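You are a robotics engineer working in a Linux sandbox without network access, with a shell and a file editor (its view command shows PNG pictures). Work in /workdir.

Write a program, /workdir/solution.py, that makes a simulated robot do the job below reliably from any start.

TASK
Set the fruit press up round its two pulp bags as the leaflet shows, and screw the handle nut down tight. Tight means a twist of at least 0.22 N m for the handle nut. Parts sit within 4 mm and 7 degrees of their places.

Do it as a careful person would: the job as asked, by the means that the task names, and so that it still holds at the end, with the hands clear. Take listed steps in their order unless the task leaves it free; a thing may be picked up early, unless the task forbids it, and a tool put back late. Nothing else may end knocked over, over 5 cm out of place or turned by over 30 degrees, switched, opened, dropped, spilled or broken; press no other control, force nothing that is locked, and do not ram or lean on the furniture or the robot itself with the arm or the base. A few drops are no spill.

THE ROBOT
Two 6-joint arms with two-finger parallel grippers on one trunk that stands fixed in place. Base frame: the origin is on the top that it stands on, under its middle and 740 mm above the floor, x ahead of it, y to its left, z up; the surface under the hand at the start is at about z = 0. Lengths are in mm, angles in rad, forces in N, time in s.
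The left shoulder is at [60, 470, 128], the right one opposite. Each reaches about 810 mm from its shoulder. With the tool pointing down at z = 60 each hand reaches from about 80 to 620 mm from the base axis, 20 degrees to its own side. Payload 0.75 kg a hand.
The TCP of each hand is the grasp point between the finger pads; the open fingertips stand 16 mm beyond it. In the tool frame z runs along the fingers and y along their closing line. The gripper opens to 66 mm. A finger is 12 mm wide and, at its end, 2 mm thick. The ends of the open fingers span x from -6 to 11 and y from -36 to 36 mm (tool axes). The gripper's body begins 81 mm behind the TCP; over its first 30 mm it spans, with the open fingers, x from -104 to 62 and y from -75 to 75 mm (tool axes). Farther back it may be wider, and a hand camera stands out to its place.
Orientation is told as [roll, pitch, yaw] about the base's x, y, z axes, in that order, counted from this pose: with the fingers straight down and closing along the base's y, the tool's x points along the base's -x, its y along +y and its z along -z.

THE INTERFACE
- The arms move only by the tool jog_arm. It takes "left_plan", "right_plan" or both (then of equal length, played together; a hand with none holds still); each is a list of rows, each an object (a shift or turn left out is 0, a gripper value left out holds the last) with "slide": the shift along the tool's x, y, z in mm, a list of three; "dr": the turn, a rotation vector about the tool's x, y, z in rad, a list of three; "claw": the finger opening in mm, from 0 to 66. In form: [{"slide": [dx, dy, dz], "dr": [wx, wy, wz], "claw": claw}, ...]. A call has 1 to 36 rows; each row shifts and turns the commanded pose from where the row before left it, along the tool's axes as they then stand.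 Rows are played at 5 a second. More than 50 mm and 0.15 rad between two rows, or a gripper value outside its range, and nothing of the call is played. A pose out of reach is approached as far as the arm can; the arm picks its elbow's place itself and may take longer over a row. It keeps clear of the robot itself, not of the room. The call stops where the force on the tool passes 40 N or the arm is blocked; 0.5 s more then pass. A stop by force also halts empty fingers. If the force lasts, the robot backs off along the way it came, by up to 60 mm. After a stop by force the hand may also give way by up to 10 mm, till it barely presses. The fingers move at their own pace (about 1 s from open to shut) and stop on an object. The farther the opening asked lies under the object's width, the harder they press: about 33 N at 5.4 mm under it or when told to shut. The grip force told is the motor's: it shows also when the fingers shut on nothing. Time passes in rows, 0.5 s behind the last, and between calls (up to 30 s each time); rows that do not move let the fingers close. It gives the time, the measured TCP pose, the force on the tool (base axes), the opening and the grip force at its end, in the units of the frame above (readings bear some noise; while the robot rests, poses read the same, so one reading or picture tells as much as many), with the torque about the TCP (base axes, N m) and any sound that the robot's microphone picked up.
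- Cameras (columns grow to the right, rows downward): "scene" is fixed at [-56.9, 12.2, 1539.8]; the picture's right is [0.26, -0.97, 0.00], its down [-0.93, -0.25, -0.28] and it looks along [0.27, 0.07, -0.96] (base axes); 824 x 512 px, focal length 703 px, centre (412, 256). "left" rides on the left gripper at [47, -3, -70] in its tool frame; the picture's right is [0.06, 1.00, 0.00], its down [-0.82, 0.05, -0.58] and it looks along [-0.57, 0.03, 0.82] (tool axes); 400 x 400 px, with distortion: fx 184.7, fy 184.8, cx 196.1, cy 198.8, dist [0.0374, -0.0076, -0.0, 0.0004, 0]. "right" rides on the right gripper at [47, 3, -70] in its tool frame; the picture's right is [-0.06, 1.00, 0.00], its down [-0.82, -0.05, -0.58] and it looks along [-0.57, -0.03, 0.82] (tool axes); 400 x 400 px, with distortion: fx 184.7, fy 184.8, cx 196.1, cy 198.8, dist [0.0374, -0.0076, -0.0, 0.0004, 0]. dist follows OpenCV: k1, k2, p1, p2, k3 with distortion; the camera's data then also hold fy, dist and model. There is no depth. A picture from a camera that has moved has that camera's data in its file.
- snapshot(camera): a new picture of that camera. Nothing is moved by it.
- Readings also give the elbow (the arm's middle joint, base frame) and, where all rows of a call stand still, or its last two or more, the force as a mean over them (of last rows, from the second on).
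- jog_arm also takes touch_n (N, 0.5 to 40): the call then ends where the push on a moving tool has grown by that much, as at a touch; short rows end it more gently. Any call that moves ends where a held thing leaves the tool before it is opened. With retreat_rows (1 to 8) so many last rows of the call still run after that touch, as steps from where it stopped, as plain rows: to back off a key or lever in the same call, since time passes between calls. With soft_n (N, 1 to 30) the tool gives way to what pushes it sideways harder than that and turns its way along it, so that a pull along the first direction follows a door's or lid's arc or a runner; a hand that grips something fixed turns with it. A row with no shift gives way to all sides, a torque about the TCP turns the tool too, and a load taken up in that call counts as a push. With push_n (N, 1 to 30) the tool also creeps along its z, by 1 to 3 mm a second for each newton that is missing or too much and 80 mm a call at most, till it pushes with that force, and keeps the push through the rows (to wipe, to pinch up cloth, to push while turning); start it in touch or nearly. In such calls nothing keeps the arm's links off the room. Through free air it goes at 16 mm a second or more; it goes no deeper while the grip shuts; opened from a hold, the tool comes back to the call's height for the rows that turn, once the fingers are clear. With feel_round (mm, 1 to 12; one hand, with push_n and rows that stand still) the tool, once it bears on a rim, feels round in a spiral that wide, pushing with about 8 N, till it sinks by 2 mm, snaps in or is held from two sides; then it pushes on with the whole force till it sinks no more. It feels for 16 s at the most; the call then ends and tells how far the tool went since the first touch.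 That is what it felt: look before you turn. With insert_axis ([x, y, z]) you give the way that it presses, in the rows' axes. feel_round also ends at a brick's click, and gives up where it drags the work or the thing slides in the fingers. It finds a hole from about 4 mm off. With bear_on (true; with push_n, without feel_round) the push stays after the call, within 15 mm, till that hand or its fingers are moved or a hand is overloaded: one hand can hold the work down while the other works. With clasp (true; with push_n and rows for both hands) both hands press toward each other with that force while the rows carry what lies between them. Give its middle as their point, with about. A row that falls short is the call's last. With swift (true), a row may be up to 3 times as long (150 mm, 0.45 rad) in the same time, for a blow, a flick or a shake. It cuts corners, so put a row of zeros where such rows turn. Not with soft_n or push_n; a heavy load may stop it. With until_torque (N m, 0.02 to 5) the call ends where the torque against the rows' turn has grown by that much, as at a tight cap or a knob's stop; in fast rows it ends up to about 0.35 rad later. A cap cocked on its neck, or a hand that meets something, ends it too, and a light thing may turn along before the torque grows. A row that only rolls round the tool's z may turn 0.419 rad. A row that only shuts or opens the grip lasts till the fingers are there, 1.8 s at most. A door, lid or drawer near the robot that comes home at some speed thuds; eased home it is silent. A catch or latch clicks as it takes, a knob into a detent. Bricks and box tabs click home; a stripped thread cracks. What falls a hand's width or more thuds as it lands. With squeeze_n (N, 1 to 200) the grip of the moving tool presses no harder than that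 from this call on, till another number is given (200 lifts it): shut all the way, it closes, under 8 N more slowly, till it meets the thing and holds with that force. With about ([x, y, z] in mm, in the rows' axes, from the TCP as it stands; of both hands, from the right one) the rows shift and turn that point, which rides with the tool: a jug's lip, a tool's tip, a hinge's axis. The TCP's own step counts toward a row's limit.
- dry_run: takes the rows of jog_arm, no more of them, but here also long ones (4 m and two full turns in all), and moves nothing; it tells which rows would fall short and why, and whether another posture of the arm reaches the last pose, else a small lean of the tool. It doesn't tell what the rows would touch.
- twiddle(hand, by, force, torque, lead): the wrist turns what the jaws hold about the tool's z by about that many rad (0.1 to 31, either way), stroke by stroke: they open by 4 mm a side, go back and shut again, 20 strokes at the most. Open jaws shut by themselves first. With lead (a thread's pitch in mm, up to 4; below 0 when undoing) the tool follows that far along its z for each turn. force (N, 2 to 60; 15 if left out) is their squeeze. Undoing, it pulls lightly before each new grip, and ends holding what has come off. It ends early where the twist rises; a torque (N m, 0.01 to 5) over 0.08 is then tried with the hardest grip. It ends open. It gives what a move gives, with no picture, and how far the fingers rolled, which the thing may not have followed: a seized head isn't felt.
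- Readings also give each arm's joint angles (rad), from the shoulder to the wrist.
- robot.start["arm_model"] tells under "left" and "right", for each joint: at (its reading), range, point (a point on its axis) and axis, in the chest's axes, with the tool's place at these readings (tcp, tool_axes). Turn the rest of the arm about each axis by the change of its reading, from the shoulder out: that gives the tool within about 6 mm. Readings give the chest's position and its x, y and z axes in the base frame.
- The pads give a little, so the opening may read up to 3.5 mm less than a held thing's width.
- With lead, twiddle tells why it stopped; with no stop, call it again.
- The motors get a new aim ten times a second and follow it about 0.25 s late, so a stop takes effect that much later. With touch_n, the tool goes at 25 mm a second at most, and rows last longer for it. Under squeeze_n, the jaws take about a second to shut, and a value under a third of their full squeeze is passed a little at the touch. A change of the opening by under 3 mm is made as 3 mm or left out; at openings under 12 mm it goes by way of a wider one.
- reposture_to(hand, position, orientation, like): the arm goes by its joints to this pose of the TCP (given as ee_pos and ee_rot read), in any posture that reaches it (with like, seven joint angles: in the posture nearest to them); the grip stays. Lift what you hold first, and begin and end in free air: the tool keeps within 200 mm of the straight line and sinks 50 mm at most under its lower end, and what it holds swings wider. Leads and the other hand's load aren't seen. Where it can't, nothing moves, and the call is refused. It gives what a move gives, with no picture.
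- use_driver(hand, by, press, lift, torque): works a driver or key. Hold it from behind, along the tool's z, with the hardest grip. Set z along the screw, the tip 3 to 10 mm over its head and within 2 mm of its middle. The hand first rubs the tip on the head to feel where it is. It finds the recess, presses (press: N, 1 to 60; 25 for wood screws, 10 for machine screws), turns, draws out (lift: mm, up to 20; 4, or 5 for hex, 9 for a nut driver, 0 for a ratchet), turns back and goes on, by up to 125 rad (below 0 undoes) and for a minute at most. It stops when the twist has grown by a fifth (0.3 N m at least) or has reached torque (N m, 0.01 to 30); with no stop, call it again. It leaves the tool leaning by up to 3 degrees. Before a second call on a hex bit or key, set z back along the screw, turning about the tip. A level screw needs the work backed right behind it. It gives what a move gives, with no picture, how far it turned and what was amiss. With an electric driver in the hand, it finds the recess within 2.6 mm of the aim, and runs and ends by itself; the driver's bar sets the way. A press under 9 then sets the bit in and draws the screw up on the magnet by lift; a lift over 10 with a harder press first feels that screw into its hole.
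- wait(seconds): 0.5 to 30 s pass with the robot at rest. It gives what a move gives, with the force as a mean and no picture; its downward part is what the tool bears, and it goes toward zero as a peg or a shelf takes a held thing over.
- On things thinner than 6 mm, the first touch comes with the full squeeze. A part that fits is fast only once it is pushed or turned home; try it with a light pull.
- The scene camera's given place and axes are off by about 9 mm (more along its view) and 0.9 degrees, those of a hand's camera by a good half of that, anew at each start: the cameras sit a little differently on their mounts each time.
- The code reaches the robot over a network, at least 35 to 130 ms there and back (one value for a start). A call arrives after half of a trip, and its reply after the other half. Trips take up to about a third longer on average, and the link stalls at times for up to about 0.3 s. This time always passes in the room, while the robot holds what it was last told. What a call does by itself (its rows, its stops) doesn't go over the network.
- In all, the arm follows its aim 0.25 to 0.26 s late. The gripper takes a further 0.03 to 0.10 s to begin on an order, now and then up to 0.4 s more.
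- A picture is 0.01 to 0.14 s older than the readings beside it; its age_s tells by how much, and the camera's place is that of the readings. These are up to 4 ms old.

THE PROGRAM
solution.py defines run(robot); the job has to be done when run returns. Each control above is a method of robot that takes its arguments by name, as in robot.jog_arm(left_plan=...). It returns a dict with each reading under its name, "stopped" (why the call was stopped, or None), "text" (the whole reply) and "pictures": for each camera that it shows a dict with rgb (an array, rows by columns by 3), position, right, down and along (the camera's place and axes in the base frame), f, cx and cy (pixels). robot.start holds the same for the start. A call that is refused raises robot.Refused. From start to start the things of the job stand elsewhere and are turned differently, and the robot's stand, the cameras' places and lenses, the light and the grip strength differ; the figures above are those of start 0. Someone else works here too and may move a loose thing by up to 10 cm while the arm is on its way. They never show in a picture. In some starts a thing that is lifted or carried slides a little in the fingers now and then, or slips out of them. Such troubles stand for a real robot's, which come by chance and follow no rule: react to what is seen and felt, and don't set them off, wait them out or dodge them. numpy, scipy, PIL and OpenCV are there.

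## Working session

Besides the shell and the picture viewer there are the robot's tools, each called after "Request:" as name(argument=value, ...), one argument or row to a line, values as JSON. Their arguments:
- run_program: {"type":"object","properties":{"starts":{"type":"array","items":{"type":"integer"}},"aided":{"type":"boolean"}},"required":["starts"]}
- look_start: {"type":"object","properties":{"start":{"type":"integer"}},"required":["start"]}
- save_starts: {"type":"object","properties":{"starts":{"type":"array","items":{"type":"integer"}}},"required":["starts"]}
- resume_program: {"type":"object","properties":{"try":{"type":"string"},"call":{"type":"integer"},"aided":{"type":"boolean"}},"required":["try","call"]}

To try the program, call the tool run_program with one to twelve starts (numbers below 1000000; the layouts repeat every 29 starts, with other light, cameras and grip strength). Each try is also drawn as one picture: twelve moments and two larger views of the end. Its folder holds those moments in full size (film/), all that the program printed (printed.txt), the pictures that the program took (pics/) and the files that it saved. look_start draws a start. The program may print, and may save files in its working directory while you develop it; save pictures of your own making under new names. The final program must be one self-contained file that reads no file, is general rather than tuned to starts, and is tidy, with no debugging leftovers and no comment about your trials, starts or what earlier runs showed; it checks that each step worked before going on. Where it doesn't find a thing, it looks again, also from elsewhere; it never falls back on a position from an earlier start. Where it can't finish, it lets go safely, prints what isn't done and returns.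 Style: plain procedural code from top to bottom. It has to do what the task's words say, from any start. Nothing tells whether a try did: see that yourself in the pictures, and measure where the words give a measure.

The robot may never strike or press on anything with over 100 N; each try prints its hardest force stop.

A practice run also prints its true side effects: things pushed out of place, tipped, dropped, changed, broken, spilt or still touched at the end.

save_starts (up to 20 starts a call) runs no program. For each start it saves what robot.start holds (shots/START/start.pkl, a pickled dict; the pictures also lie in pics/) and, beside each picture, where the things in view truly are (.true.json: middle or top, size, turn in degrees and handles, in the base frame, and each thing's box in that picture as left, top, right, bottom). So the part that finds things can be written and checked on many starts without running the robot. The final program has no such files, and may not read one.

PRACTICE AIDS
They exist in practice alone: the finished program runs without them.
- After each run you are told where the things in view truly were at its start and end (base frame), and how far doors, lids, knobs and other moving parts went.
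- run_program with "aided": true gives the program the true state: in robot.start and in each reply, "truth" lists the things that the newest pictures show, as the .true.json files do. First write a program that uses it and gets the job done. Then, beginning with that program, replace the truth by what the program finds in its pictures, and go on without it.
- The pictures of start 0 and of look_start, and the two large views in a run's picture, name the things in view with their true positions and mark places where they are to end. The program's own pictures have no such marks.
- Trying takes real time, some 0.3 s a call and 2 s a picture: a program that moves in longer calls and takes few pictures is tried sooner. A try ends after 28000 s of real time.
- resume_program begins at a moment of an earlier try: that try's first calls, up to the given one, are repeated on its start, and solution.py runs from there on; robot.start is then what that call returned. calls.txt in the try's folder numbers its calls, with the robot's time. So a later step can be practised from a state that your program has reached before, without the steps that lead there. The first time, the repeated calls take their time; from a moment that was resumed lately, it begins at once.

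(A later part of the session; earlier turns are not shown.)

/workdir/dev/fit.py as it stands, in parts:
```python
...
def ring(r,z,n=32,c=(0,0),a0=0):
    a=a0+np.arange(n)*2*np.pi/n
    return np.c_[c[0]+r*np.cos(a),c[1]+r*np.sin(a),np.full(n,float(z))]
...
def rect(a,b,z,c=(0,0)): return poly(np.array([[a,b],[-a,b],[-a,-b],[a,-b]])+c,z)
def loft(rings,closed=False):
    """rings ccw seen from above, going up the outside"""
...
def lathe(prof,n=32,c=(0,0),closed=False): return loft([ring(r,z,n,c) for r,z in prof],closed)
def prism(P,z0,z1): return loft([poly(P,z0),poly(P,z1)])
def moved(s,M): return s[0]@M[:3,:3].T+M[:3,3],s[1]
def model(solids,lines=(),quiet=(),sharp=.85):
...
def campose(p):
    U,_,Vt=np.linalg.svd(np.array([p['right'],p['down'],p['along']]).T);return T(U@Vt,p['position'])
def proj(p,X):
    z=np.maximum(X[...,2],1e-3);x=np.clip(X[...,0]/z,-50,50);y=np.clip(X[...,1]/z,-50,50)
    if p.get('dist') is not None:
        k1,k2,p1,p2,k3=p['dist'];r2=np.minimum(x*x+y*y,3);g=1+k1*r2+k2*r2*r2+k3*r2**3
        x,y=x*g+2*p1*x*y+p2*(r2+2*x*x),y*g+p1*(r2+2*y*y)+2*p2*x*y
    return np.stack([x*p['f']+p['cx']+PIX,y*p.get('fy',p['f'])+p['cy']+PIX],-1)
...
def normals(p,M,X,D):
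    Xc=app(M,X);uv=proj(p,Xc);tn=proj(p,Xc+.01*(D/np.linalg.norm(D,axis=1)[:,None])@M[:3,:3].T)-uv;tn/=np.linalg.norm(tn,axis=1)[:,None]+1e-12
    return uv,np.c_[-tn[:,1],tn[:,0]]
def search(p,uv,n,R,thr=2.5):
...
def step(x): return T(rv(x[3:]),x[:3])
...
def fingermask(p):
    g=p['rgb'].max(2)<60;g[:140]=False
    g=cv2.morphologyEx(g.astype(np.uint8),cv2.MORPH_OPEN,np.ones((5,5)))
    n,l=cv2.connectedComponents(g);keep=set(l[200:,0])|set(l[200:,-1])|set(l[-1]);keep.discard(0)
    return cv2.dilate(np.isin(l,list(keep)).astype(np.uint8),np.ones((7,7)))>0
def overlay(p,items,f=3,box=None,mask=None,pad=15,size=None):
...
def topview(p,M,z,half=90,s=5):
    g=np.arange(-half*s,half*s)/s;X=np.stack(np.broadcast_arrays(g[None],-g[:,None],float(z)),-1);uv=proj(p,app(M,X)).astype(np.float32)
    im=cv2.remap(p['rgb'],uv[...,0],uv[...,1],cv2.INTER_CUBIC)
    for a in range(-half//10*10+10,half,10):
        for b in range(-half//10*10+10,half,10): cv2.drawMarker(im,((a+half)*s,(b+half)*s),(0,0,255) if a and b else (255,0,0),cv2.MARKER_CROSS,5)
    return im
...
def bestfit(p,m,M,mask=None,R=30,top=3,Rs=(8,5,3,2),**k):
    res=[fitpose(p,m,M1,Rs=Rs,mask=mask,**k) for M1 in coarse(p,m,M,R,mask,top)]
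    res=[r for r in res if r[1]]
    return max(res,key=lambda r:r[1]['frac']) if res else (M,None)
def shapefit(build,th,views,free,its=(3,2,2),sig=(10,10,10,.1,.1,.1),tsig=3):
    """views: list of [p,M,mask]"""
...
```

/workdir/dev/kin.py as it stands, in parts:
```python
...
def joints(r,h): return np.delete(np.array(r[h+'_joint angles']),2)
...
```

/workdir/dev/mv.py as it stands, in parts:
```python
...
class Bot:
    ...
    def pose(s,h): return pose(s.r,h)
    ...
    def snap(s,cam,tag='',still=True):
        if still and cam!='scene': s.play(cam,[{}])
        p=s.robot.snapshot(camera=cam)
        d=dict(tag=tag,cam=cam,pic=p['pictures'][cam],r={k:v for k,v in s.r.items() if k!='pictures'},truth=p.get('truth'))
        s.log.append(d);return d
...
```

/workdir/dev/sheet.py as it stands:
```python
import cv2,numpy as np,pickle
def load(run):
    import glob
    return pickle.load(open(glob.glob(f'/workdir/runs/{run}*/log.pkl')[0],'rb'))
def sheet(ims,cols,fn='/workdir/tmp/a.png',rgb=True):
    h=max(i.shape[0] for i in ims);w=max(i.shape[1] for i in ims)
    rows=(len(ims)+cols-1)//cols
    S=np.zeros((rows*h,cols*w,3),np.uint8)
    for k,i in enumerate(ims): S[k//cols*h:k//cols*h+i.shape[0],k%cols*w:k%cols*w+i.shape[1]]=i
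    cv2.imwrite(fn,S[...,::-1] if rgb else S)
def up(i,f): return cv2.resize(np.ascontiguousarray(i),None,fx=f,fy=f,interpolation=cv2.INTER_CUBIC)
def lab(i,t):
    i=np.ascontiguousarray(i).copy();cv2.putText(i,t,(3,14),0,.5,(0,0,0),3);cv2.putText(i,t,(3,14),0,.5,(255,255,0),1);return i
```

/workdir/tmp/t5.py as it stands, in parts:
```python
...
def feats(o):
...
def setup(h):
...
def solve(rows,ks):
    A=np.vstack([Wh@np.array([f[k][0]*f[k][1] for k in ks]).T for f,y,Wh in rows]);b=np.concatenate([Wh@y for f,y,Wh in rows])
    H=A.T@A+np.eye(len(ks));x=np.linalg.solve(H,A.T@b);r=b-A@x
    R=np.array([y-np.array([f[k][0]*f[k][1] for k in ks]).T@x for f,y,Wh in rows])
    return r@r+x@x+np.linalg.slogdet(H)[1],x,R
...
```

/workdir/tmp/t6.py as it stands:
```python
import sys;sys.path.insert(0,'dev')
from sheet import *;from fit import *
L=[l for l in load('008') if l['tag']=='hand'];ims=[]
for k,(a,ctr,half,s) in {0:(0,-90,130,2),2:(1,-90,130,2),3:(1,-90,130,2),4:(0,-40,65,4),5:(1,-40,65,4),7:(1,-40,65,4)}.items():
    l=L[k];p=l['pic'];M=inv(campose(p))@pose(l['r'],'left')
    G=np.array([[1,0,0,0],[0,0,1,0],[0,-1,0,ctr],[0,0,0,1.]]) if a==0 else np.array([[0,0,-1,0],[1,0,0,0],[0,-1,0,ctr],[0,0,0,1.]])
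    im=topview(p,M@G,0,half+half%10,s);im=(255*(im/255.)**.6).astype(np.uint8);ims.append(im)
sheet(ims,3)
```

Request:
run_program(
  starts=[13],
)

```text
start 13: the program ran to its end; ended at 55 s after 41 calls; force stops 1, the hardest at 47 N; side effects: none; picture: runs/008_start13/film.png
truly, at the start (base frame, mm): press base middle [395.0, 100.0, 124.0], turned -90.0 degrees; cage floor middle [287.0, 329.0, 12.0], turned -89.0 degrees; oak stave middle [649.0, 423.0, 60.0], turned 68.0 degrees; oak stave middle [511.0, 469.0, 68.0], turned -110.0 degrees; oak stave middle [593.0, 160.0, 60.0], turned 60.0 degrees; oak stave middle [412.0, 424.0, 60.0], turned -174.0 degrees; oak stave middle [583.0, 409.0, 60.0], turned 46.0 degrees; oak stave middle [662.0, 257.0, 60.0], turned 12.0 degrees; oak stave middle [387.0, 592.0, 60.0], turned -128.0 degrees; oak stave middle [657.0, 529.0, 60.0], turned 62.0 degrees; cage hoop middle [245.0, 547.0, 9.0], turned 117.0 degrees; pulp bag middle [476.0, -97.0, 46.0], turned 102.0 degrees; half-moon board middle [248.0, -102.0, 20.0], turned 129.0 degrees; press block middle [203.0, 171.0, 17.0], turned -85.0 degrees; pulp bag middle [518.0, -217.0, 46.0], turned -172.0 degrees; half-moon board middle [542.0, -396.0, 20.0], turned -77.0 degrees
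truly, at the end (base frame, mm): press base middle [395.0, 100.0, 124.0], turned -90.0 degrees; cage floor middle [287.0, 329.0, 12.0], turned -89.0 degrees; oak stave middle [649.0, 423.0, 60.0], turned 68.0 degrees; oak stave middle [511.0, 469.0, 68.0], turned -110.0 degrees; oak stave middle [593.0, 160.0, 60.0], turned 60.0 degrees; oak stave middle [412.0, 424.0, 60.0], turned -174.0 degrees; oak stave middle [583.0, 409.0, 60.0], turned 46.0 degrees; oak stave middle [662.0, 257.0, 60.0], turned 12.0 degrees; oak stave middle [387.0, 592.0, 60.0], turned -128.0 degrees; oak stave middle [657.0, 529.0, 60.0], turned 62.0 degrees; cage hoop middle [245.0, 547.0, 9.0], turned 117.0 degrees; pulp bag middle [476.0, -97.0, 46.0], turned 102.0 degrees; half-moon board middle [248.0, -102.0, 20.0], turned 129.0 degrees; press block middle [203.0, 171.0, 17.0], turned -85.0 degrees; pulp bag middle [518.0, -217.0, 46.0], turned -172.0 degrees; half-moon board middle [542.0, -396.0, 20.0], turned -77.0 degrees
STOP stopped in row 9 (right hand): the force on the tool passed its limit at 47 N (the readings are from after the stop) (hand on the other arm); the commanded pose is now the measured one
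```

```bash
cd /workdir; python3 tmp/t6.py
```

```text
(no output)
```

View /workdir/tmp/a.png

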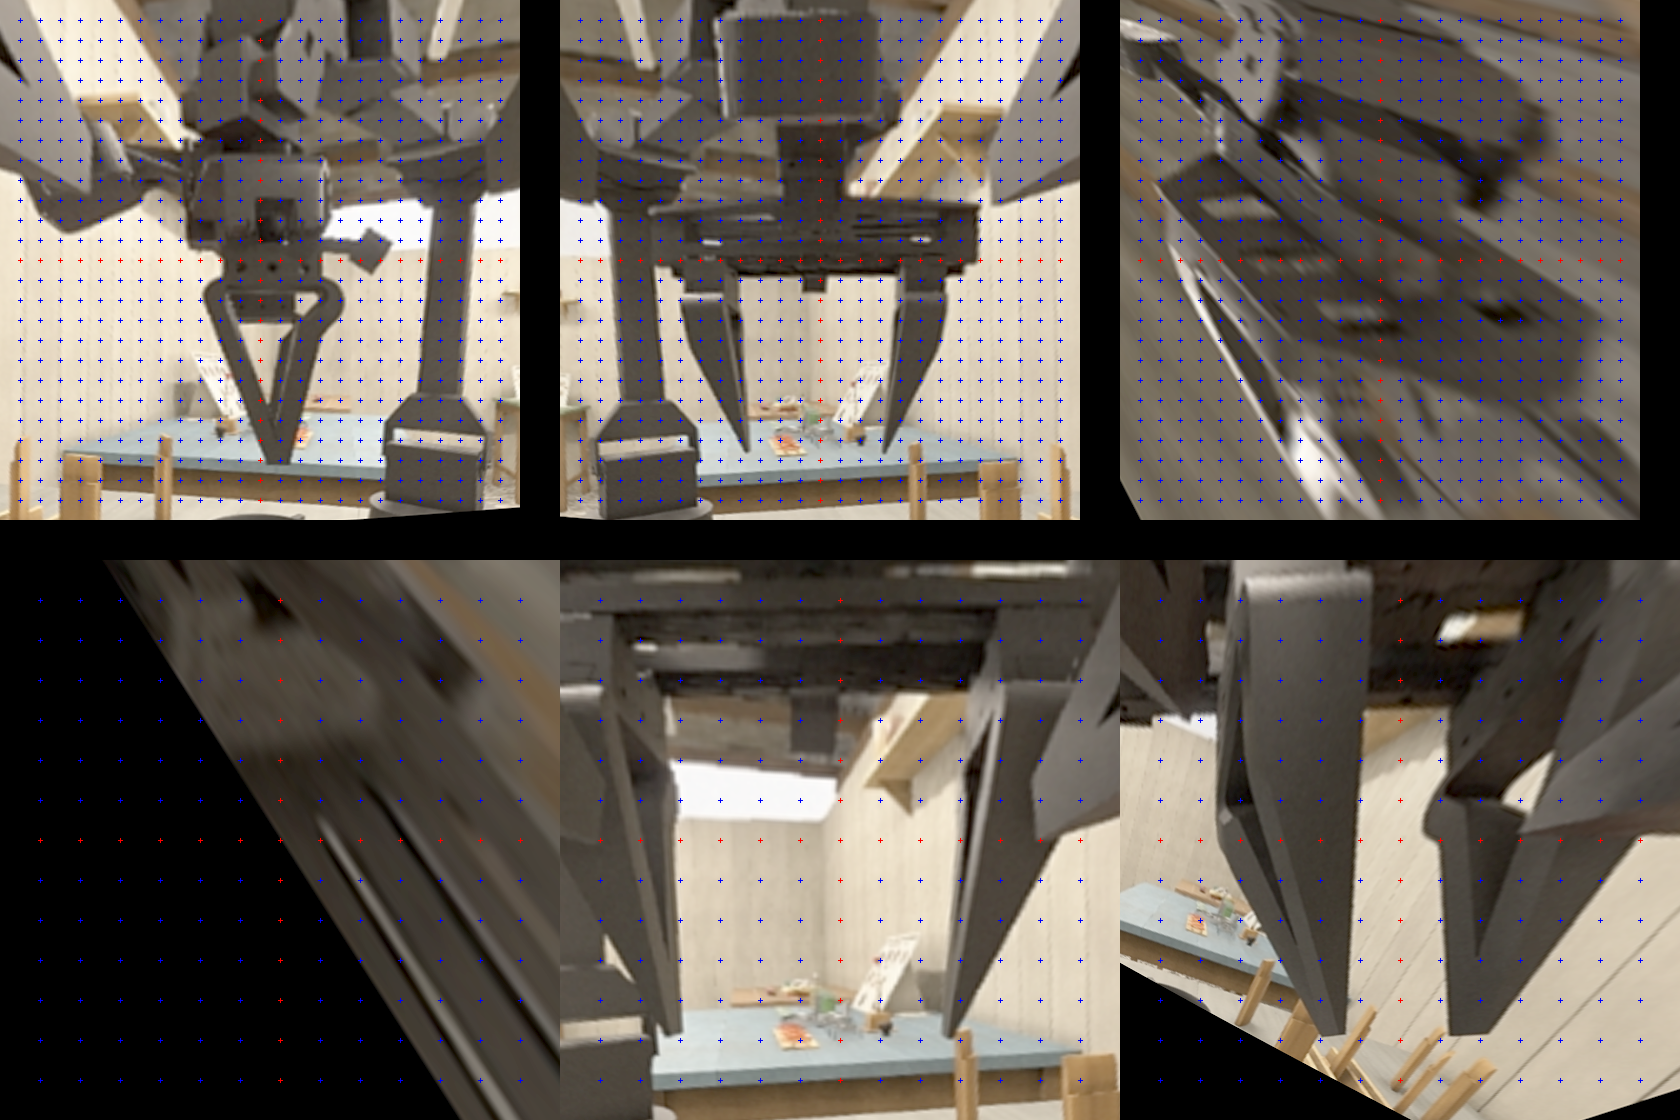

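```bash
cd /workdir
cat > tmp/t7.py <<'EOF'
import sys;sys.path.insert(0,'dev')
from sheet import *;from fit import *
np.set_printoptions(precision=2,suppress=True,linewidth=200)
V=[]
for s in range(29):
    d=pickle.load(open(f'shots/{s}/start.pkl','rb'))
    for h in SH: V.append((d['pictures'][h],(s,h),d[h+'_grip_width'],inv(pose(d,h))@campose(d['pictures'][h])))
for r in ('006','007'):
    for l in load(r):
        if l['tag']=='fing': V.append((l['pic'],(13,l['cam']),l['r'][l['cam']+'_grip_width'],inv(pose(l['r'],l['cam']))@campose(l['pic'])))
NOM={}
for h in SH:
    Cs=np.array([v[3] for v in V if v[1][1]==h]);C=Cs.mean(0);U,_,Vt=np.linalg.svd(C[:3,:3]);C[:3,:3]=U@Vt;NOM[h]=C
    print(h,C[:3,3],Cs[:,:3,3].std(0),lg(C[:3,:3]).round(5).tolist())
def lines(t,w):
    out=[]
    for s in (1,-1):
        a=t
        A=np.array([a[0],w/2+a[2],a[8]]);B=np.array([a[1],w/2+a[3],a[8]])
        out+=[np.array(e)*[1,s,1] for e in [(A,[a[4],w/2+a[5],-25]),(B,[a[6],w/2+a[7],-25]),([a[0],w/2+a[3],a[8]],B)]]
    return out
t=np.array([8.,-4,2,0,19,20,-17,2.5,16]);X={k:np.zeros(6) for _,k,_,_ in V}
def lines(t,w):
    out=[]
    for s,a in ((1,t[:9]),(-1,t[9:])):
        out+=[np.array(e)*[1,s,1] for e in [([a[0],w/2+a[2],a[8]],[a[4],w/2+a[5],-25]),([a[1],w/2+a[3],a[8]],[a[6],w/2+a[7],-25]),([a[0],w/2+a[3],a[8]],[a[1],w/2+a[3],a[8]])]]
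    return out
t=np.r_[t,t];t0=t.copy()
def P(t,w):
    L=lines(t,w);fr=[np.linspace(.06,.8,14),np.linspace(.06,.8,14),np.linspace(.25,.75,4)]*2
    return np.vstack([l[0]+(l[1]-l[0])*f[:,None] for l,f in zip(L,fr)]),np.vstack([np.tile(l[1]-l[0],(len(f),1)) for l,f in zip(L,fr)])
SGN=np.concatenate([[1]*14,[-1]*14,[-1]*4,[-1]*14,[1]*14,[1]*4])
keys=list(X)
for R in (16,12,8,5,3,2,2,2):
    N=18+6*len(keys);A=np.zeros((N,N));b=np.zeros(N);res=[]
    A[:18,:18]=np.eye(18)/9;b[:18]=(t0-t)/9
    for j,k in enumerate(keys):
        w0=1/np.array([3,3,3,.006,.006,.006])**2;s=slice(18+6*j,24+6*j);A[s,s]+=np.diag(w0);b[s]-=w0*X[k]
    for p,k,w,_ in V:
        M=lambda x:inv(NOM[k[1]]@step(x));Q,D=P(t,w);uv,n=normals(p,M(X[k]),Q,D);n=n*SGN[:,None]
        off,st=search(p,uv,n,R);g=p['f32'].max(2)
        at=lambda o:cv2.remap(g,*(uv[:,None]+(off+o)[...,None]*n[:,None]).astype(np.float32).transpose(2,0,1),cv2.INTER_LINEAR)
        lo,hi=at(-2.5),at(2.5)
        if (hi-lo)[st>0].mean()<0 and R==16 and k==(0,'left'): print('sign',np.sign((hi-lo)[:,0]))
        sc=st*(np.minimum(lo,hi)<75)*(abs(hi-lo)>25)*np.exp(-.5*(off/R*1.5)**2);j=sc.argmax(1);r=off[np.arange(len(j)),j];ww=(sc.max(1)>0)/(1+(r/(R/5))**2)*2
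        if w<15: ww[14:32]=0;ww[46:]=0
        f=lambda x,t:((proj(p,app(M(x),P(t,w)[0]))-uv)*n).sum(1)
        J=np.stack([f(X[k],t+e)/1e-4 for e in np.eye(18)*1e-4]+[f(X[k]+e,t)/1e-5 for e in np.eye(6)*1e-5],1);i=np.r_[:18,18+6*keys.index(k)+np.arange(6)]
        A[np.ix_(i,i)]+=J.T@(J*ww[:,None]);b[i]+=J.T@(ww*r);res+=list(r[ww>0])
    d=np.linalg.solve(A,b);t=t+d[:18]
    for j,k in enumerate(keys): X[k]=X[k]+d[18+6*j:24+6*j]
    print(R,np.median(np.abs(res)),t)
XX=np.array(list(X.values()));print(XX.mean(0)*[1,1,1,57,57,57],XX.std(0)*[1,1,1,57,57,57])
for h in SH: E=NOM[h]@step(X[13,h])@inv(NOM[h]);print(h,E[:3,3],np.degrees(lg(E[:3,:3])))
ims=[]
for p,k,w,_ in [V[i] for i in (0,3,9,58,61,62,66,68)]:
    im=up(p['rgb'][130:290,80:320],2)
    for u in proj(p,app(inv(NOM[k[1]]@step(X[k])),P(t,w)[0])): cv2.circle(im,tuple(np.round(((u-[80,130]+.5)*2-.5)*8).astype(int)),8,(0,255,255),-1,cv2.LINE_AA,3)
    ims.append(im)
sheet(ims,4)
print(sorted(set((v[0]['f'],v[0]['cx'],v[0]['cy'],tuple(v[0]['dist'])) for v in V)))
EOF
python3 tmp/t7.py
```

```text
left [ 47.39  -3.   -69.8 ] [0.55 0.4  0.26] [-0.49013, -0.46153, 1.45941]
right [ 47.18   3.02 -69.98] [0.62 0.58 0.16] [-0.46935, -0.4977, 1.57427]
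sign [-1. -1. -1. -1. -1. -1. -1. -1. -1. -1. -1. -1. -1. -1. -1. -1. -1. -1. -1. -1. -1. -1. -1. -1. -1. -1. -1. -1. -1. -1. -1. -1.  1. -1. -1. -1. -1. -1. -1. -1. -1. -1. -1. -1. -1. -1. -1. -1. -1.
 -1. -1. -1. -1. -1. -1. -1. -1. -1. -1. -1. -1.  1. -1. -1.]
16 5.615764107555151 [  7.34  -3.63  -0.65   1.24  14.78  28.88 -11.37   1.54  19.25   6.12  -2.36   9.87   0.9   18.72  11.38 -23.47   7.58  17.43]
12 0.647932268679142 [  8.21  -2.08   0.53   0.63  15.9   21.36 -14.12   3.33  17.25   5.16  -4.26   8.23   2.16  18.35  13.55 -22.86   7.61  21.15]
8 0.30931220948696136 [  8.31  -1.87   0.98   0.53  15.95  21.38 -14.39   3.42  16.91   5.43  -4.65   6.13   2.51  18.06  15.03 -21.63   7.15  21.93]
5 0.20792286843061447 [  8.3   -1.57   1.91   0.28  16.18  20.76 -15.05   3.71  16.08   6.03  -4.62   4.09   2.5   17.64  16.52 -20.72   6.72  21.67]
3 0.13876096904277802 [  8.27  -1.45   2.35   0.09  16.38  20.27 -15.6    3.88  15.75   7.01  -3.54   2.93   1.74  17.35  17.58 -19.07   5.85  19.65]
2 0.10822482407093048 [  8.21  -1.42   2.68   0.04  16.48  20.1  -15.77   3.94  15.74   7.59  -2.83   2.34   1.19  17.13  18.34 -18.26   5.38  18.37]
2 0.0998343974351883 [  8.28  -1.39   2.54  -0.    16.54  19.95 -15.84   3.96  15.76   8.02  -2.24   2.05   0.77  16.99  18.77 -17.25   4.82  17.32]
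2 0.09262695163488388 [  8.36  -1.44   2.17   0.    16.58  19.81 -15.87   3.95  15.86   8.43  -1.45   2.22   0.2   16.92  18.93 -16.     4.15  15.86]
[-0.01  0.01  0.05 -0.    0.    0.  ] [3.34 2.73 4.95 0.16 0.14 0.27]
left [ 1.84 -1.    3.63] [-0.28  0.35  0.38]
right [ 0.44 -5.48 -1.86] [-0.21 -0.29  0.98]
[(184.7, 196.1, 198.8, (np.float64(0.0374), np.float64(-0.0076), np.float64(-0.0), np.float64(0.0004), np.float64(0.0)))]
```

View /workdir/tmp/a.png

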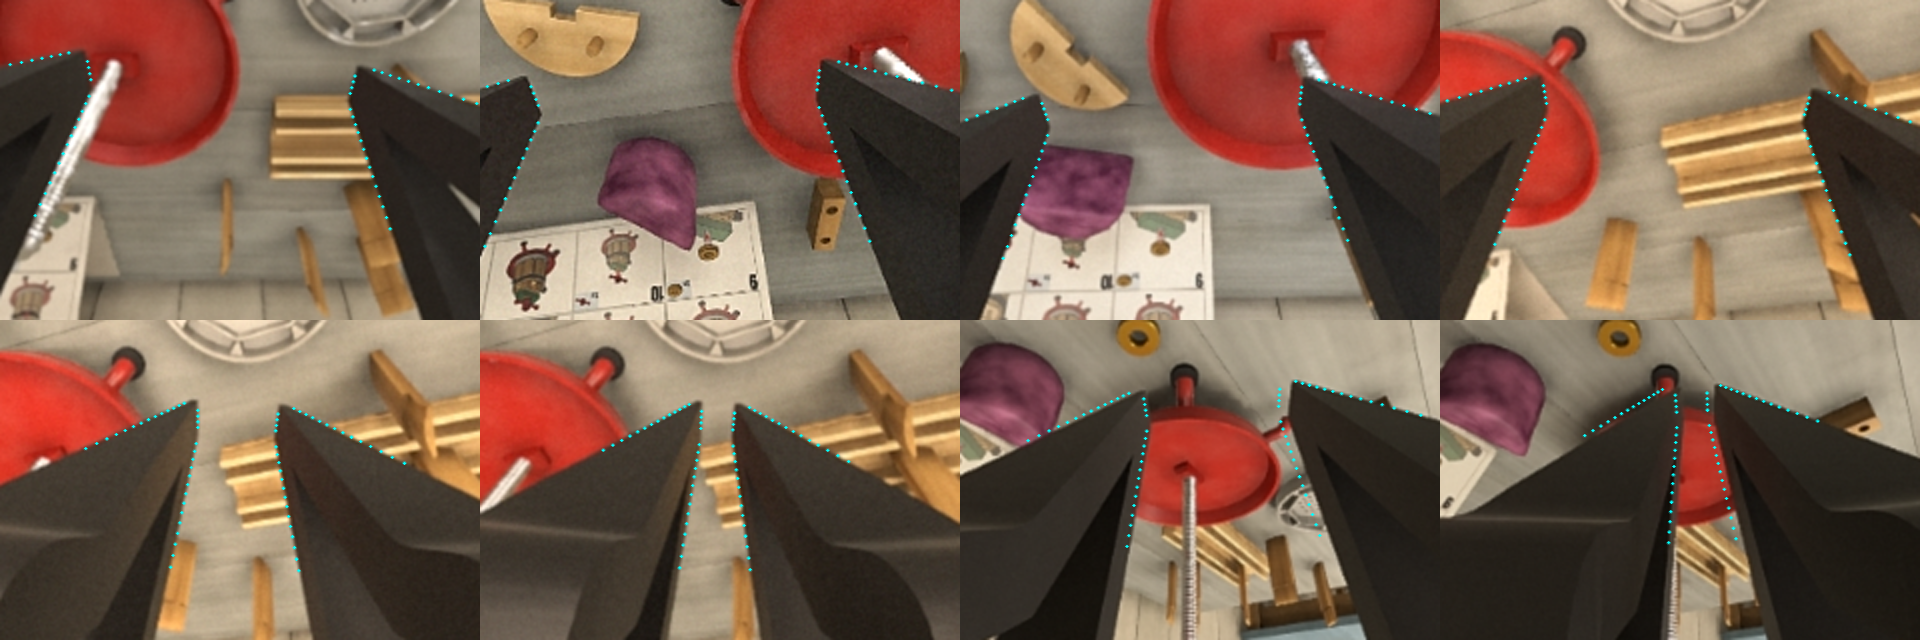

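```bash
cd /workdir; python3 - <<'EOF'
s=open('tmp/t7.py').read()
s=s.replace("for s,a in ((1,t[:9]),(-1,t[9:])):","for s,a in ((1,t[:9]),(-1,t[:9])):")
s=s.replace("t=np.r_[t,t];t0=t.copy()","t=np.array([8.4,-1.44,2.2,0.1,16.7,19.4,-15.9,4,16]);t=np.r_[t,t];t0=t.copy()")
s=s.replace("for R in (16,12,8,5,3,2,2,2):","""G=np.stack(np.meshgrid(*[np.arange(-14,15,1.)]*3),-1).reshape(-1,3)
for p,k,w,_ in V[:58]:
    Q,D=P(t,w);M=inv(NOM[k[1]]);uv,n=normals(p,M,Q,D);n=n*SGN[:,None];U=proj(p,app(M,Q)[None]-G[:,None]).astype(np.float32);g=np.minimum(p['rgb'].max(2),110).astype(np.float32)
    at=lambda o:cv2.remap(g,(U[...,0]+o*n[:,0]).astype(np.float32),(U[...,1]+o*n[:,1]).astype(np.float32),cv2.INTER_LINEAR)
    X[k][:3]=G[(at(-2)-at(2)).mean(1).argmax()]
for R in (4,3,3,2,2,2,2,2):""")
s=s.replace("print(R,np.median(np.abs(res)),t)","print(R,np.median(np.abs(res)),t[:9])")
s=s.replace("res+=list(r[ww>0])","res+=list(r[ww>0])\n        if R==2 and k[0]==13: print(k,w,np.sqrt(np.median(r[ww>0]**2)).round(2),end='; ')")
open('tmp/t7.py','w').write(s)
EOF
python3 tmp/t7.py | tail -6
```

```text
(13, 'left') 65.9 0.07; (13, 'right') 65.9 0.06; (13, 'left') 65.9 0.06; (13, 'left') 49.9 0.07; (13, 'left') 34.9 0.1; (13, 'left') 19.8 0.13; (13, 'left') 8.0 0.23; (13, 'left') 0.0 1.11; (13, 'right') 65.9 0.06; (13, 'right') 49.9 0.07; (13, 'right') 34.9 0.05; (13, 'right') 19.8 0.17; (13, 'right') 8.0 0.26; (13, 'right') 0.0 1.07; 2 0.0771760419011116 [  9.07  -0.95   1.43   0.04  17.28  18.98 -15.48   4.01  15.76]
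(13, 'left') 65.9 0.07; (13, 'right') 65.9 0.05; (13, 'left') 65.9 0.07; (13, 'left') 49.9 0.07; (13, 'left') 34.9 0.1; (13, 'left') 19.8 0.13; (13, 'left') 8.0 0.21; (13, 'left') 0.0 1.12; (13, 'right') 65.9 0.06; (13, 'right') 49.9 0.08; (13, 'right') 34.9 0.05; (13, 'right') 19.8 0.15; (13, 'right') 8.0 0.24; (13, 'right') 0.0 1.08; 2 0.07659734785556793 [  9.07  -0.96   1.44   0.04  17.26  19.04 -15.49   4.02  15.77]
[ 0.05  0.01  0.01 -0.    0.02  0.01] [3.6  3.23 4.93 0.16 0.13 0.26]
left [ 2.19 -0.93  3.6 ] [-0.31  0.31  0.31]
right [-0.82 -6.83  2.97] [-0.07 -0.32  0.29]
[(184.7, 196.1, 198.8, (np.float64(0.0374), np.float64(-0.0076), np.float64(-0.0), np.float64(0.0004), np.float64(0.0)))]
```

```bash
cd /workdir
cat > tmp/t8.py <<'EOF'
import sys;sys.path.insert(0,'dev');sys.path.insert(0,'tmp')
from sheet import *;from fit import *
import t5
np.set_printoptions(precision=2,suppress=True,linewidth=200)
ks=['Tt0','Tr0','Tt1','Tr1','Tt2','Tr2','Wt0','Wt1','Wt2','J0c','J1c','J2c','J3c','J4c','J5c']
XS={h:t5.solve(t5.setup(h),ks)[1] for h in SH}
def cam(l):
    h=l['cam'];F=pose(l['r'],h);f=t5.feats(dict(h=h,q=joints(l['r'],h),F=F));y=np.array([f[k][0]*f[k][1] for k in ks]).T@XS[h]
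    return T(p=(3,0,0))@T(rv(y[3:])@F[:3,:3],F[:3,3]+y[:3])@inv(F)@campose(l['pic'])
def floor(t):
    s=[lathe([(t['ro'],0),(t['ro'],t['h']),(t['ri'],t['h']),(t['ri'],t['zs'])],64)]
    k=1/np.cos(np.pi/8)
    s.append(loft([ring(r*k,z,8,a0=np.pi/8) for r,z in [(t['oo'],t['zs']),(t['oo'],t['oh']),(t['oi'],t['oh']),(t['oi'],t['zf'])]]))
    for a in range(8): s.append(moved(prism([(t['w0'],-t['v0']),(t['ri'],-t['v1']),(t['ri'],t['v1']),(t['w0'],t['v0'])],t['zs'],t['wh']),T(rz(np.pi/8+a*np.pi/4))))
    for g in (1,-1): s.append(loft([rect(t['rl'],t['rw'],z,(g*t['rc'],0)) for z in (t['zf'],t['rh'])]))
    ln=[rect(t['sx'],t['sy'],t['zf']+.01)]
    return model(s,ln)
th=dict(ro=80,h=24,ri=75,zs=6,oo=58,oi=55,oh=22,zf=8,w0=63,v0=1.5,v1=7,wh=22,rl=14.5,rw=8.5,rc=36,rh=20,sx=20,sy=10)
if __name__=='__main__':
    L=[l for l in load('005')+load('006') if l['tag']=='floor'];m=floor(th);W=T(rz(np.radians(-89)),(287,329,0));V=[]
    for l in L:
        p=l['pic'];mk=fingermask(p);M,i=bestfit(p,m,inv(cam(l))@W,mask=mk,R=10,sig=(3,3,3,.01,.01,.02));V.append([p,M,mk])
    th=shapefit(floor,th,V,[k for k in th if k!='ro'],its=(4,4,3,3,3,2,2,2,2));m=floor(th)
    sheet([overlay(v[0],[(m,v[1])],size=640,mask=v[2],pad=4) for v in V[1:4]]+[topview(V[1][0],V[1][1],z,80,4) for z in (th['zf'],th['h'])]+[overlay(V[6][0],[(m,V[6][1])],size=640,pad=4)],3)
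    for l,v in zip(L,V): E=cam(l)@v[1];print(E[:3,3],np.degrees(lg(E[:3,:3])))
EOF
python3 tmp/t8.py | tail -13
```

```text
frac,rms [0.81 0.45] {'h': 29.79, 'ri': 75.8, 'zs': 7.55, 'oo': 58.1, 'oi': 57.03, 'oh': 29.19, 'zf': 10.04, 'w0': 62.54, 'v0': 0.89, 'v1': 6.24, 'wh': 28.12, 'rl': 15.14, 'rw': 7.84, 'rc': 38.48, 'rh': 22.96, 'sx': 21.44, 'sy': 10.51}
frac,rms [0.82 0.45] {'h': 30.11, 'ri': 75.79, 'zs': 7.77, 'oo': 58.09, 'oi': 57.26, 'oh': 29.49, 'zf': 10.09, 'w0': 62.48, 'v0': 0.85, 'v1': 6.3, 'wh': 28.48, 'rl': 15.12, 'rw': 7.84, 'rc': 38.52, 'rh': 23.08, 'sx': 21.48, 'sy': 10.57}
[282.63 330.7   -0.07] [ -0.77   0.79 -88.77]
[285.87 329.45  -6.66] [  2.2   -2.26 -88.08]
[286.01 329.26  -6.65] [  0.24  -0.79 -87.95]
[285.31 331.66  -0.28] [  0.07   0.43 -88.88]
[280.66 327.53  -2.24] [  0.05   0.21 -88.85]
[285.24 328.07  -0.09] [  0.2    0.65 -88.78]
[284.71 327.25  -0.2 ] [  0.1    0.12 -88.61]
[284.31 332.6   -0.27] [ -0.22   0.39 -88.91]
[285.63 329.93  -0.32] [ -0.37   0.56 -88.68]
[281.7  325.99  -2.26] [ -0.04   0.17 -88.7 ]
[282.06 330.54  -0.17] [ -0.18   1.05 -88.74]
```

View /workdir/tmp/a.png

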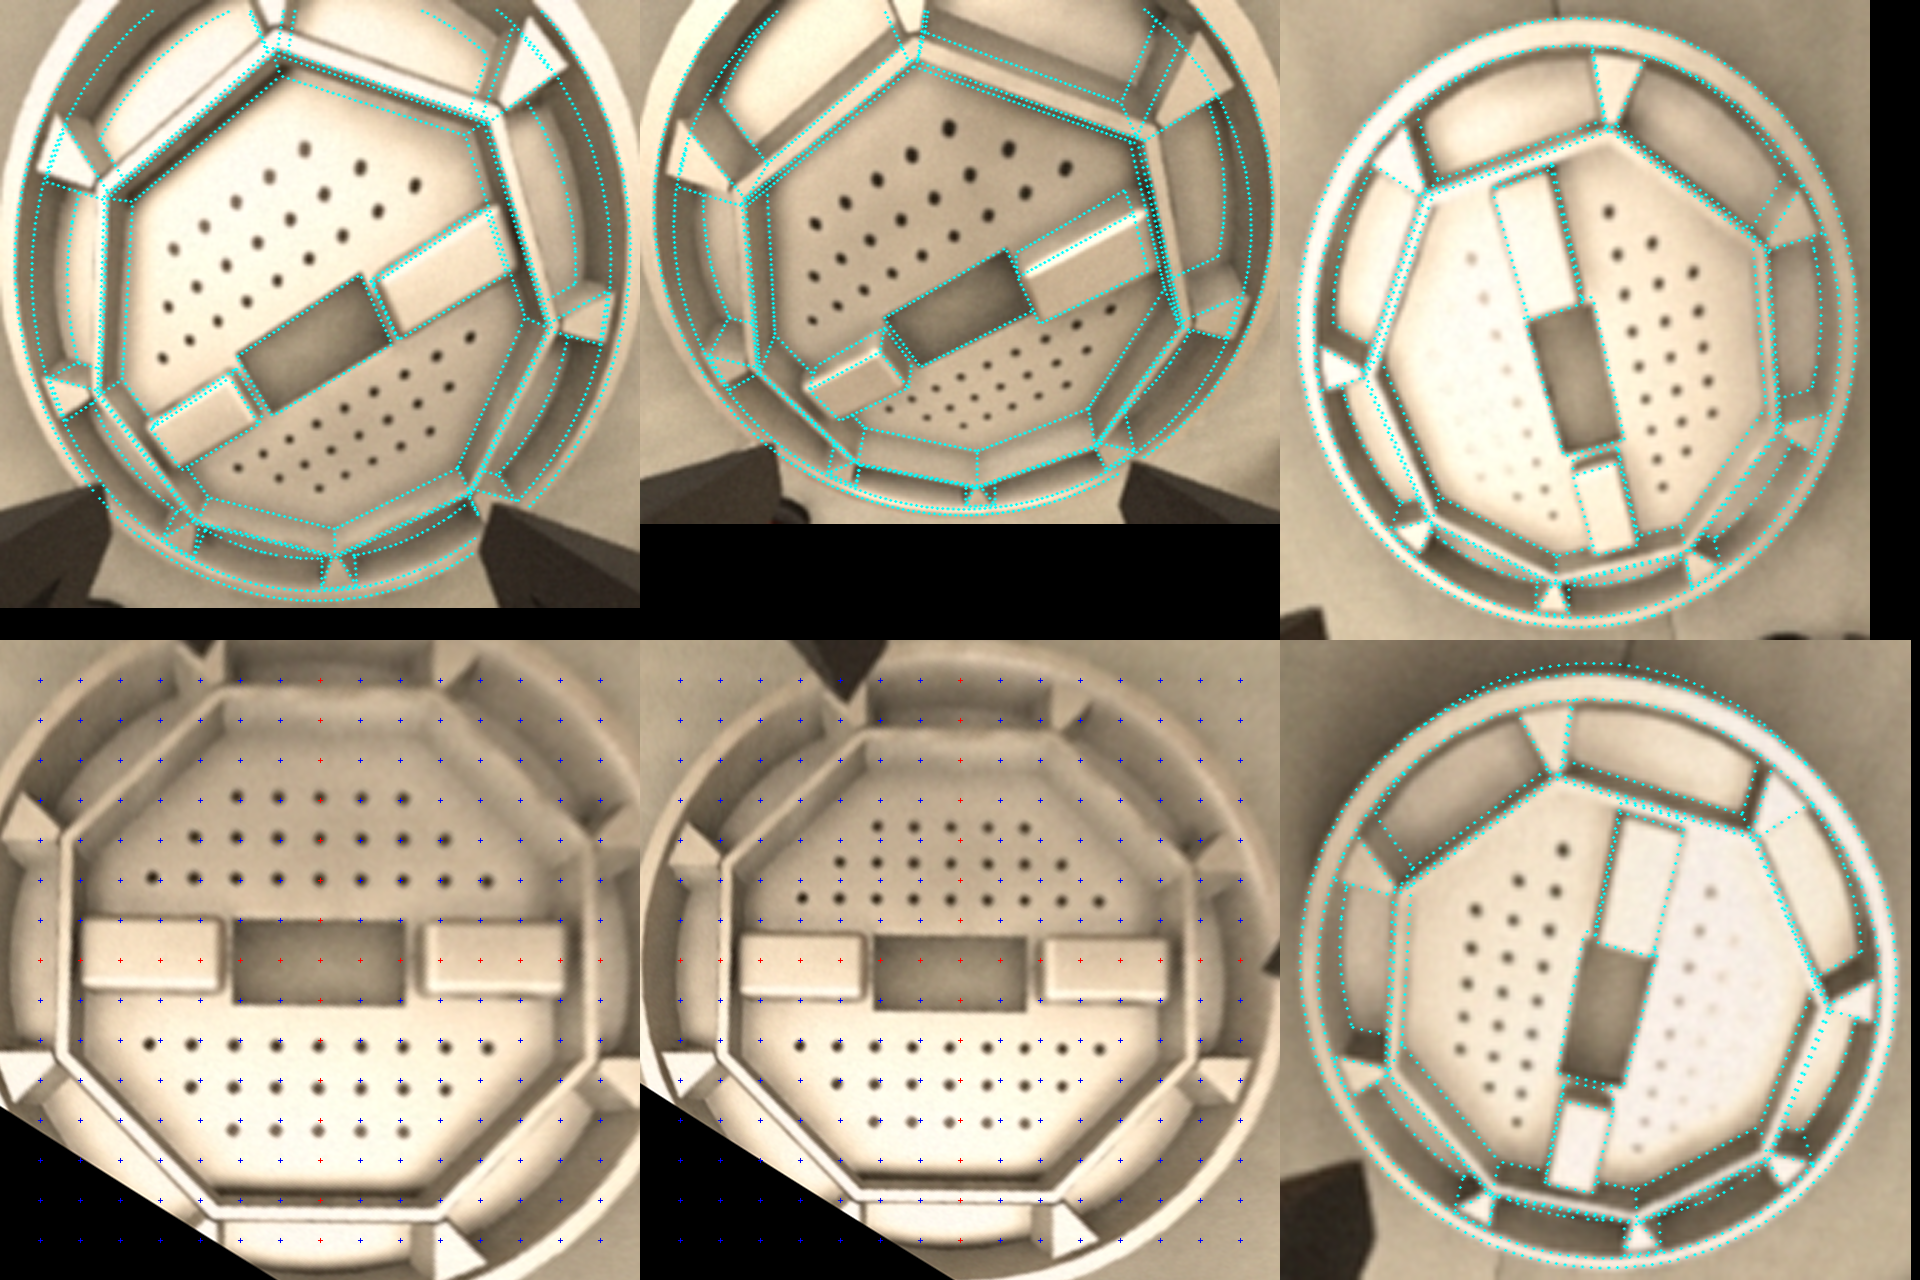

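```bash
cd /workdir; cat > tmp/t9.py <<'EOF'
import sys;sys.path.insert(0,'dev');sys.path.insert(0,'tmp')
from t8 import *
from scipy.optimize import least_squares
L=[l for l in load('005')+load('006') if l['tag']=='floor'];W=T(rz(np.radians(-89)),(286,329,0));V=[]
dots=np.array([(x,g*y,0) for g in (1,-1) for y,n in ((20,4),(30,3),(40,2)) for x in np.arange(-n,n+1)*10.])
for l in L:
    p=l['pic'];M=inv(cam(l))@W;g=p['rgb'].mean(2).astype(np.float32);r=cv2.GaussianBlur(g,(0,0),2)-cv2.GaussianBlur(g,(0,0),.8)
    uv=proj(p,app(M,dots+[0,0,8]));best=max(((cv2.remap(np.minimum(r,6),*(uv+[a,b]).astype(np.float32).T[:,None],cv2.INTER_LINEAR).sum(),a,b) for a in np.arange(-6,6,.5) for b in np.arange(-6,6,.5)));U=uv+best[1:]
    for it in range(3):
        o=np.stack(np.meshgrid(*[np.arange(-2,2.1,.5)]*2),-1).reshape(-1,2);w=np.maximum(cv2.remap(r,*(U[:,None]+o).astype(np.float32).transpose(2,0,1),cv2.INTER_CUBIC),0)**2+1e-9;U=U+w@o/w.sum(1)[:,None]
    s=least_squares(lambda x:np.r_[(proj(p,app(M@step(x),dots+[0,0,8]))-U).ravel(),x[3:]*10],np.zeros(6),loss='cauchy',f_scale=.2);M=M@step(s.x);E=cam(l)@M
    print(np.median(abs(s.fun)).round(2),E[:3,3],np.degrees(lg(E[:3,:3])));V.append([p,M,fingermask(p)])
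pickle.dump(V,open('tmp/floorV.pkl','wb'))
ims=[]
for k,z in ((1,8),(1,21),(1,24),(2,8),(2,21),(2,24)):
    im=topview(V[k][0],V[k][1]@T(rz(np.radians(135)))@T(p=(50,0,0)),z,40,7);ims.append(im)
sheet(ims,3)
EOF
python3 tmp/t9.py
```

```text
0.04 [283.14 330.55   3.66] [ -0.16   0.18 -88.79]
0.03 [283.28 330.65   3.73] [ -0.06   0.07 -88.75]
0.04 [282.   331.56   3.55] [ -0.     0.12 -88.77]
0.04 [285.28 331.48   3.93] [  0.17   0.44 -88.75]
0.04 [280.57 327.39   2.46] [ -0.1    0.06 -88.82]
0.04 [285.42 328.02   4.12] [  0.08  -0.13 -88.78]
0.04 [284.78 327.52   3.46] [  0.26  -0.53 -88.83]
0.03 [284.44 332.31   3.86] [  0.16   0.28 -88.78]
0.04 [285.78 329.96   4.14] [  0.44   0.14 -88.78]
0.03 [281.93 326.03   2.03] [ -0.09  -0.01 -88.8 ]
0.03 [282.51 330.18   3.76] [ -0.35   0.08 -88.78]
```

View /workdir/tmp/a.png

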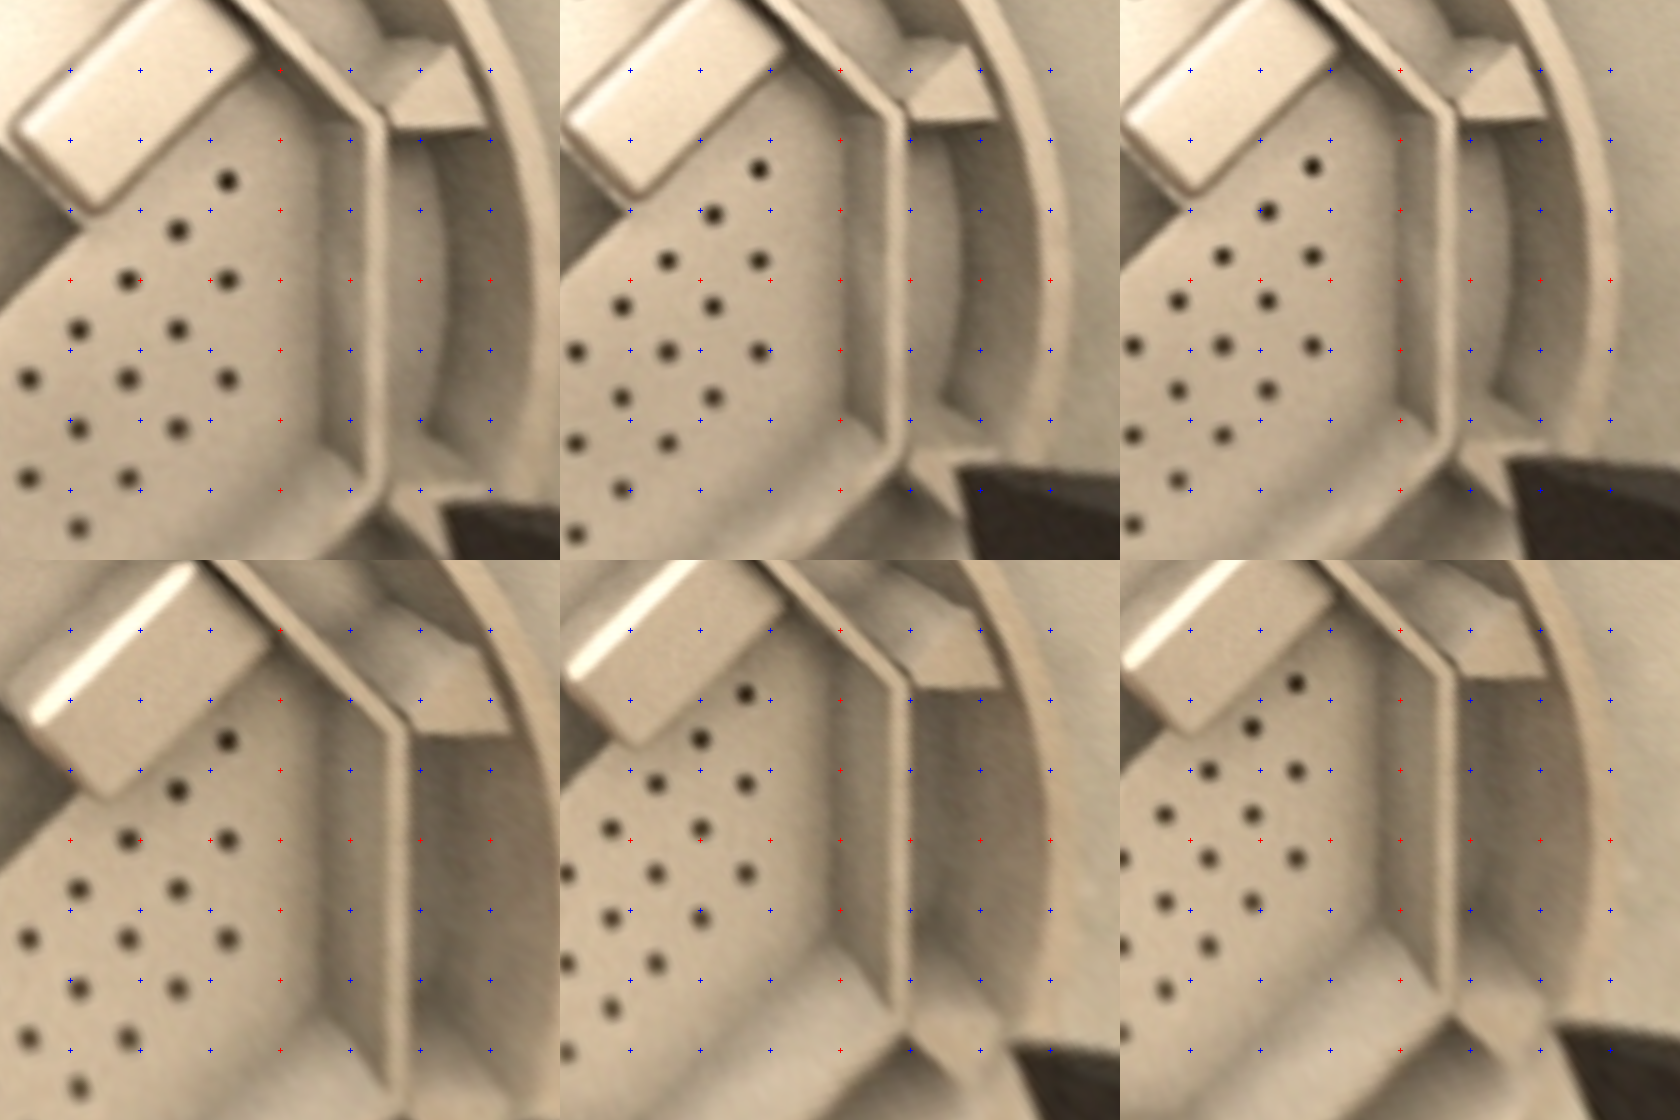

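```bash
cd /workdir; cat > tmp/t10.py <<'EOF'
import sys;sys.path.insert(0,'dev');sys.path.insert(0,'tmp')
from sheet import *;from fit import *
np.set_printoptions(precision=2,suppress=True,linewidth=200)
def floor(t):
    s=[lathe([(t['ro'],t['z0']),(t['ro'],t['h']),(t['ri'],t['h']),(t['ri'],t['zs'])],64)]
    k=1/np.cos(np.pi/8)
    s.append(loft([ring(r*k,z,8,a0=np.pi/8) for r,z in [(t['oo'],t['zs']),(t['oo'],t['oh']),(t['oi'],t['oh']),(t['ob'],8.01)]]))
    for a in range(8): s.append(moved(prism([(t['w0'],-t['v0']),(t['w1'],-t['v1']),(t['w1'],t['v1']),(t['w0'],t['v0'])],t['zs'],t['wh']),T(rz(np.pi/8+a*np.pi/4))))
    for g in (1,-1): s.append(loft([rect(t['rl'],t['rw'],z,(g*t['rc'],0)) for z in (8,t['rh'])]))
    ln=[rect(t['sx'],t['sy'],8.02)]
    return model(s,ln)
th=dict(z0=2,ro=80,h=25.5,ri=76,zs=7.9,oo=59.5,oi=57,ob=56.5,oh=21,w0=64.5,v0=.8,w1=76,v1=5.5,wh=22,rl=15,rw=8,rc=38.5,rh=20,sx=21,sy=10.5)
V=pickle.load(open('tmp/floorV.pkl','rb'))
th=shapefit(floor,th,V,list(th),its=(3,2,2,1.5,1.5,1.5,1.5,1.5),sig=[1e-3]*3+[1e-5]*3);m=floor(th)
sheet([overlay(v[0],[(m,v[1])],size=800,mask=v[2],pad=4) for v in (V[1],V[2])],2)
EOF
python3 tmp/t10.py | tail -2
```

```text
frac,rms [0.82 0.42] {'z0': 6.32, 'ro': 80.11, 'h': 25.68, 'ri': 76.02, 'zs': 3.42, 'oo': 58.87, 'oi': 57.8, 'ob': 55.39, 'oh': 22.6, 'w0': 63.71, 'v0': 1.39, 'w1': 74.55, 'v1': 5.98, 'wh': 23.47, 'rl': 15.17, 'rw': 8.47, 'rc': 38.64, 'rh': 18.16, 'sx': 20.54, 'sy': 10.41}
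frac,rms [0.84 0.41] {'z0': 6.43, 'ro': 80.11, 'h': 25.68, 'ri': 76.02, 'zs': 2.97, 'oo': 58.7, 'oi': 57.92, 'ob': 55.39, 'oh': 23.32, 'w0': 63.66, 'v0': 1.36, 'w1': 74.49, 'v1': 5.93, 'wh': 23.51, 'rl': 15.17, 'rw': 8.51, 'rc': 38.64, 'rh': 18.21, 'sx': 20.55, 'sy': 10.41}
```

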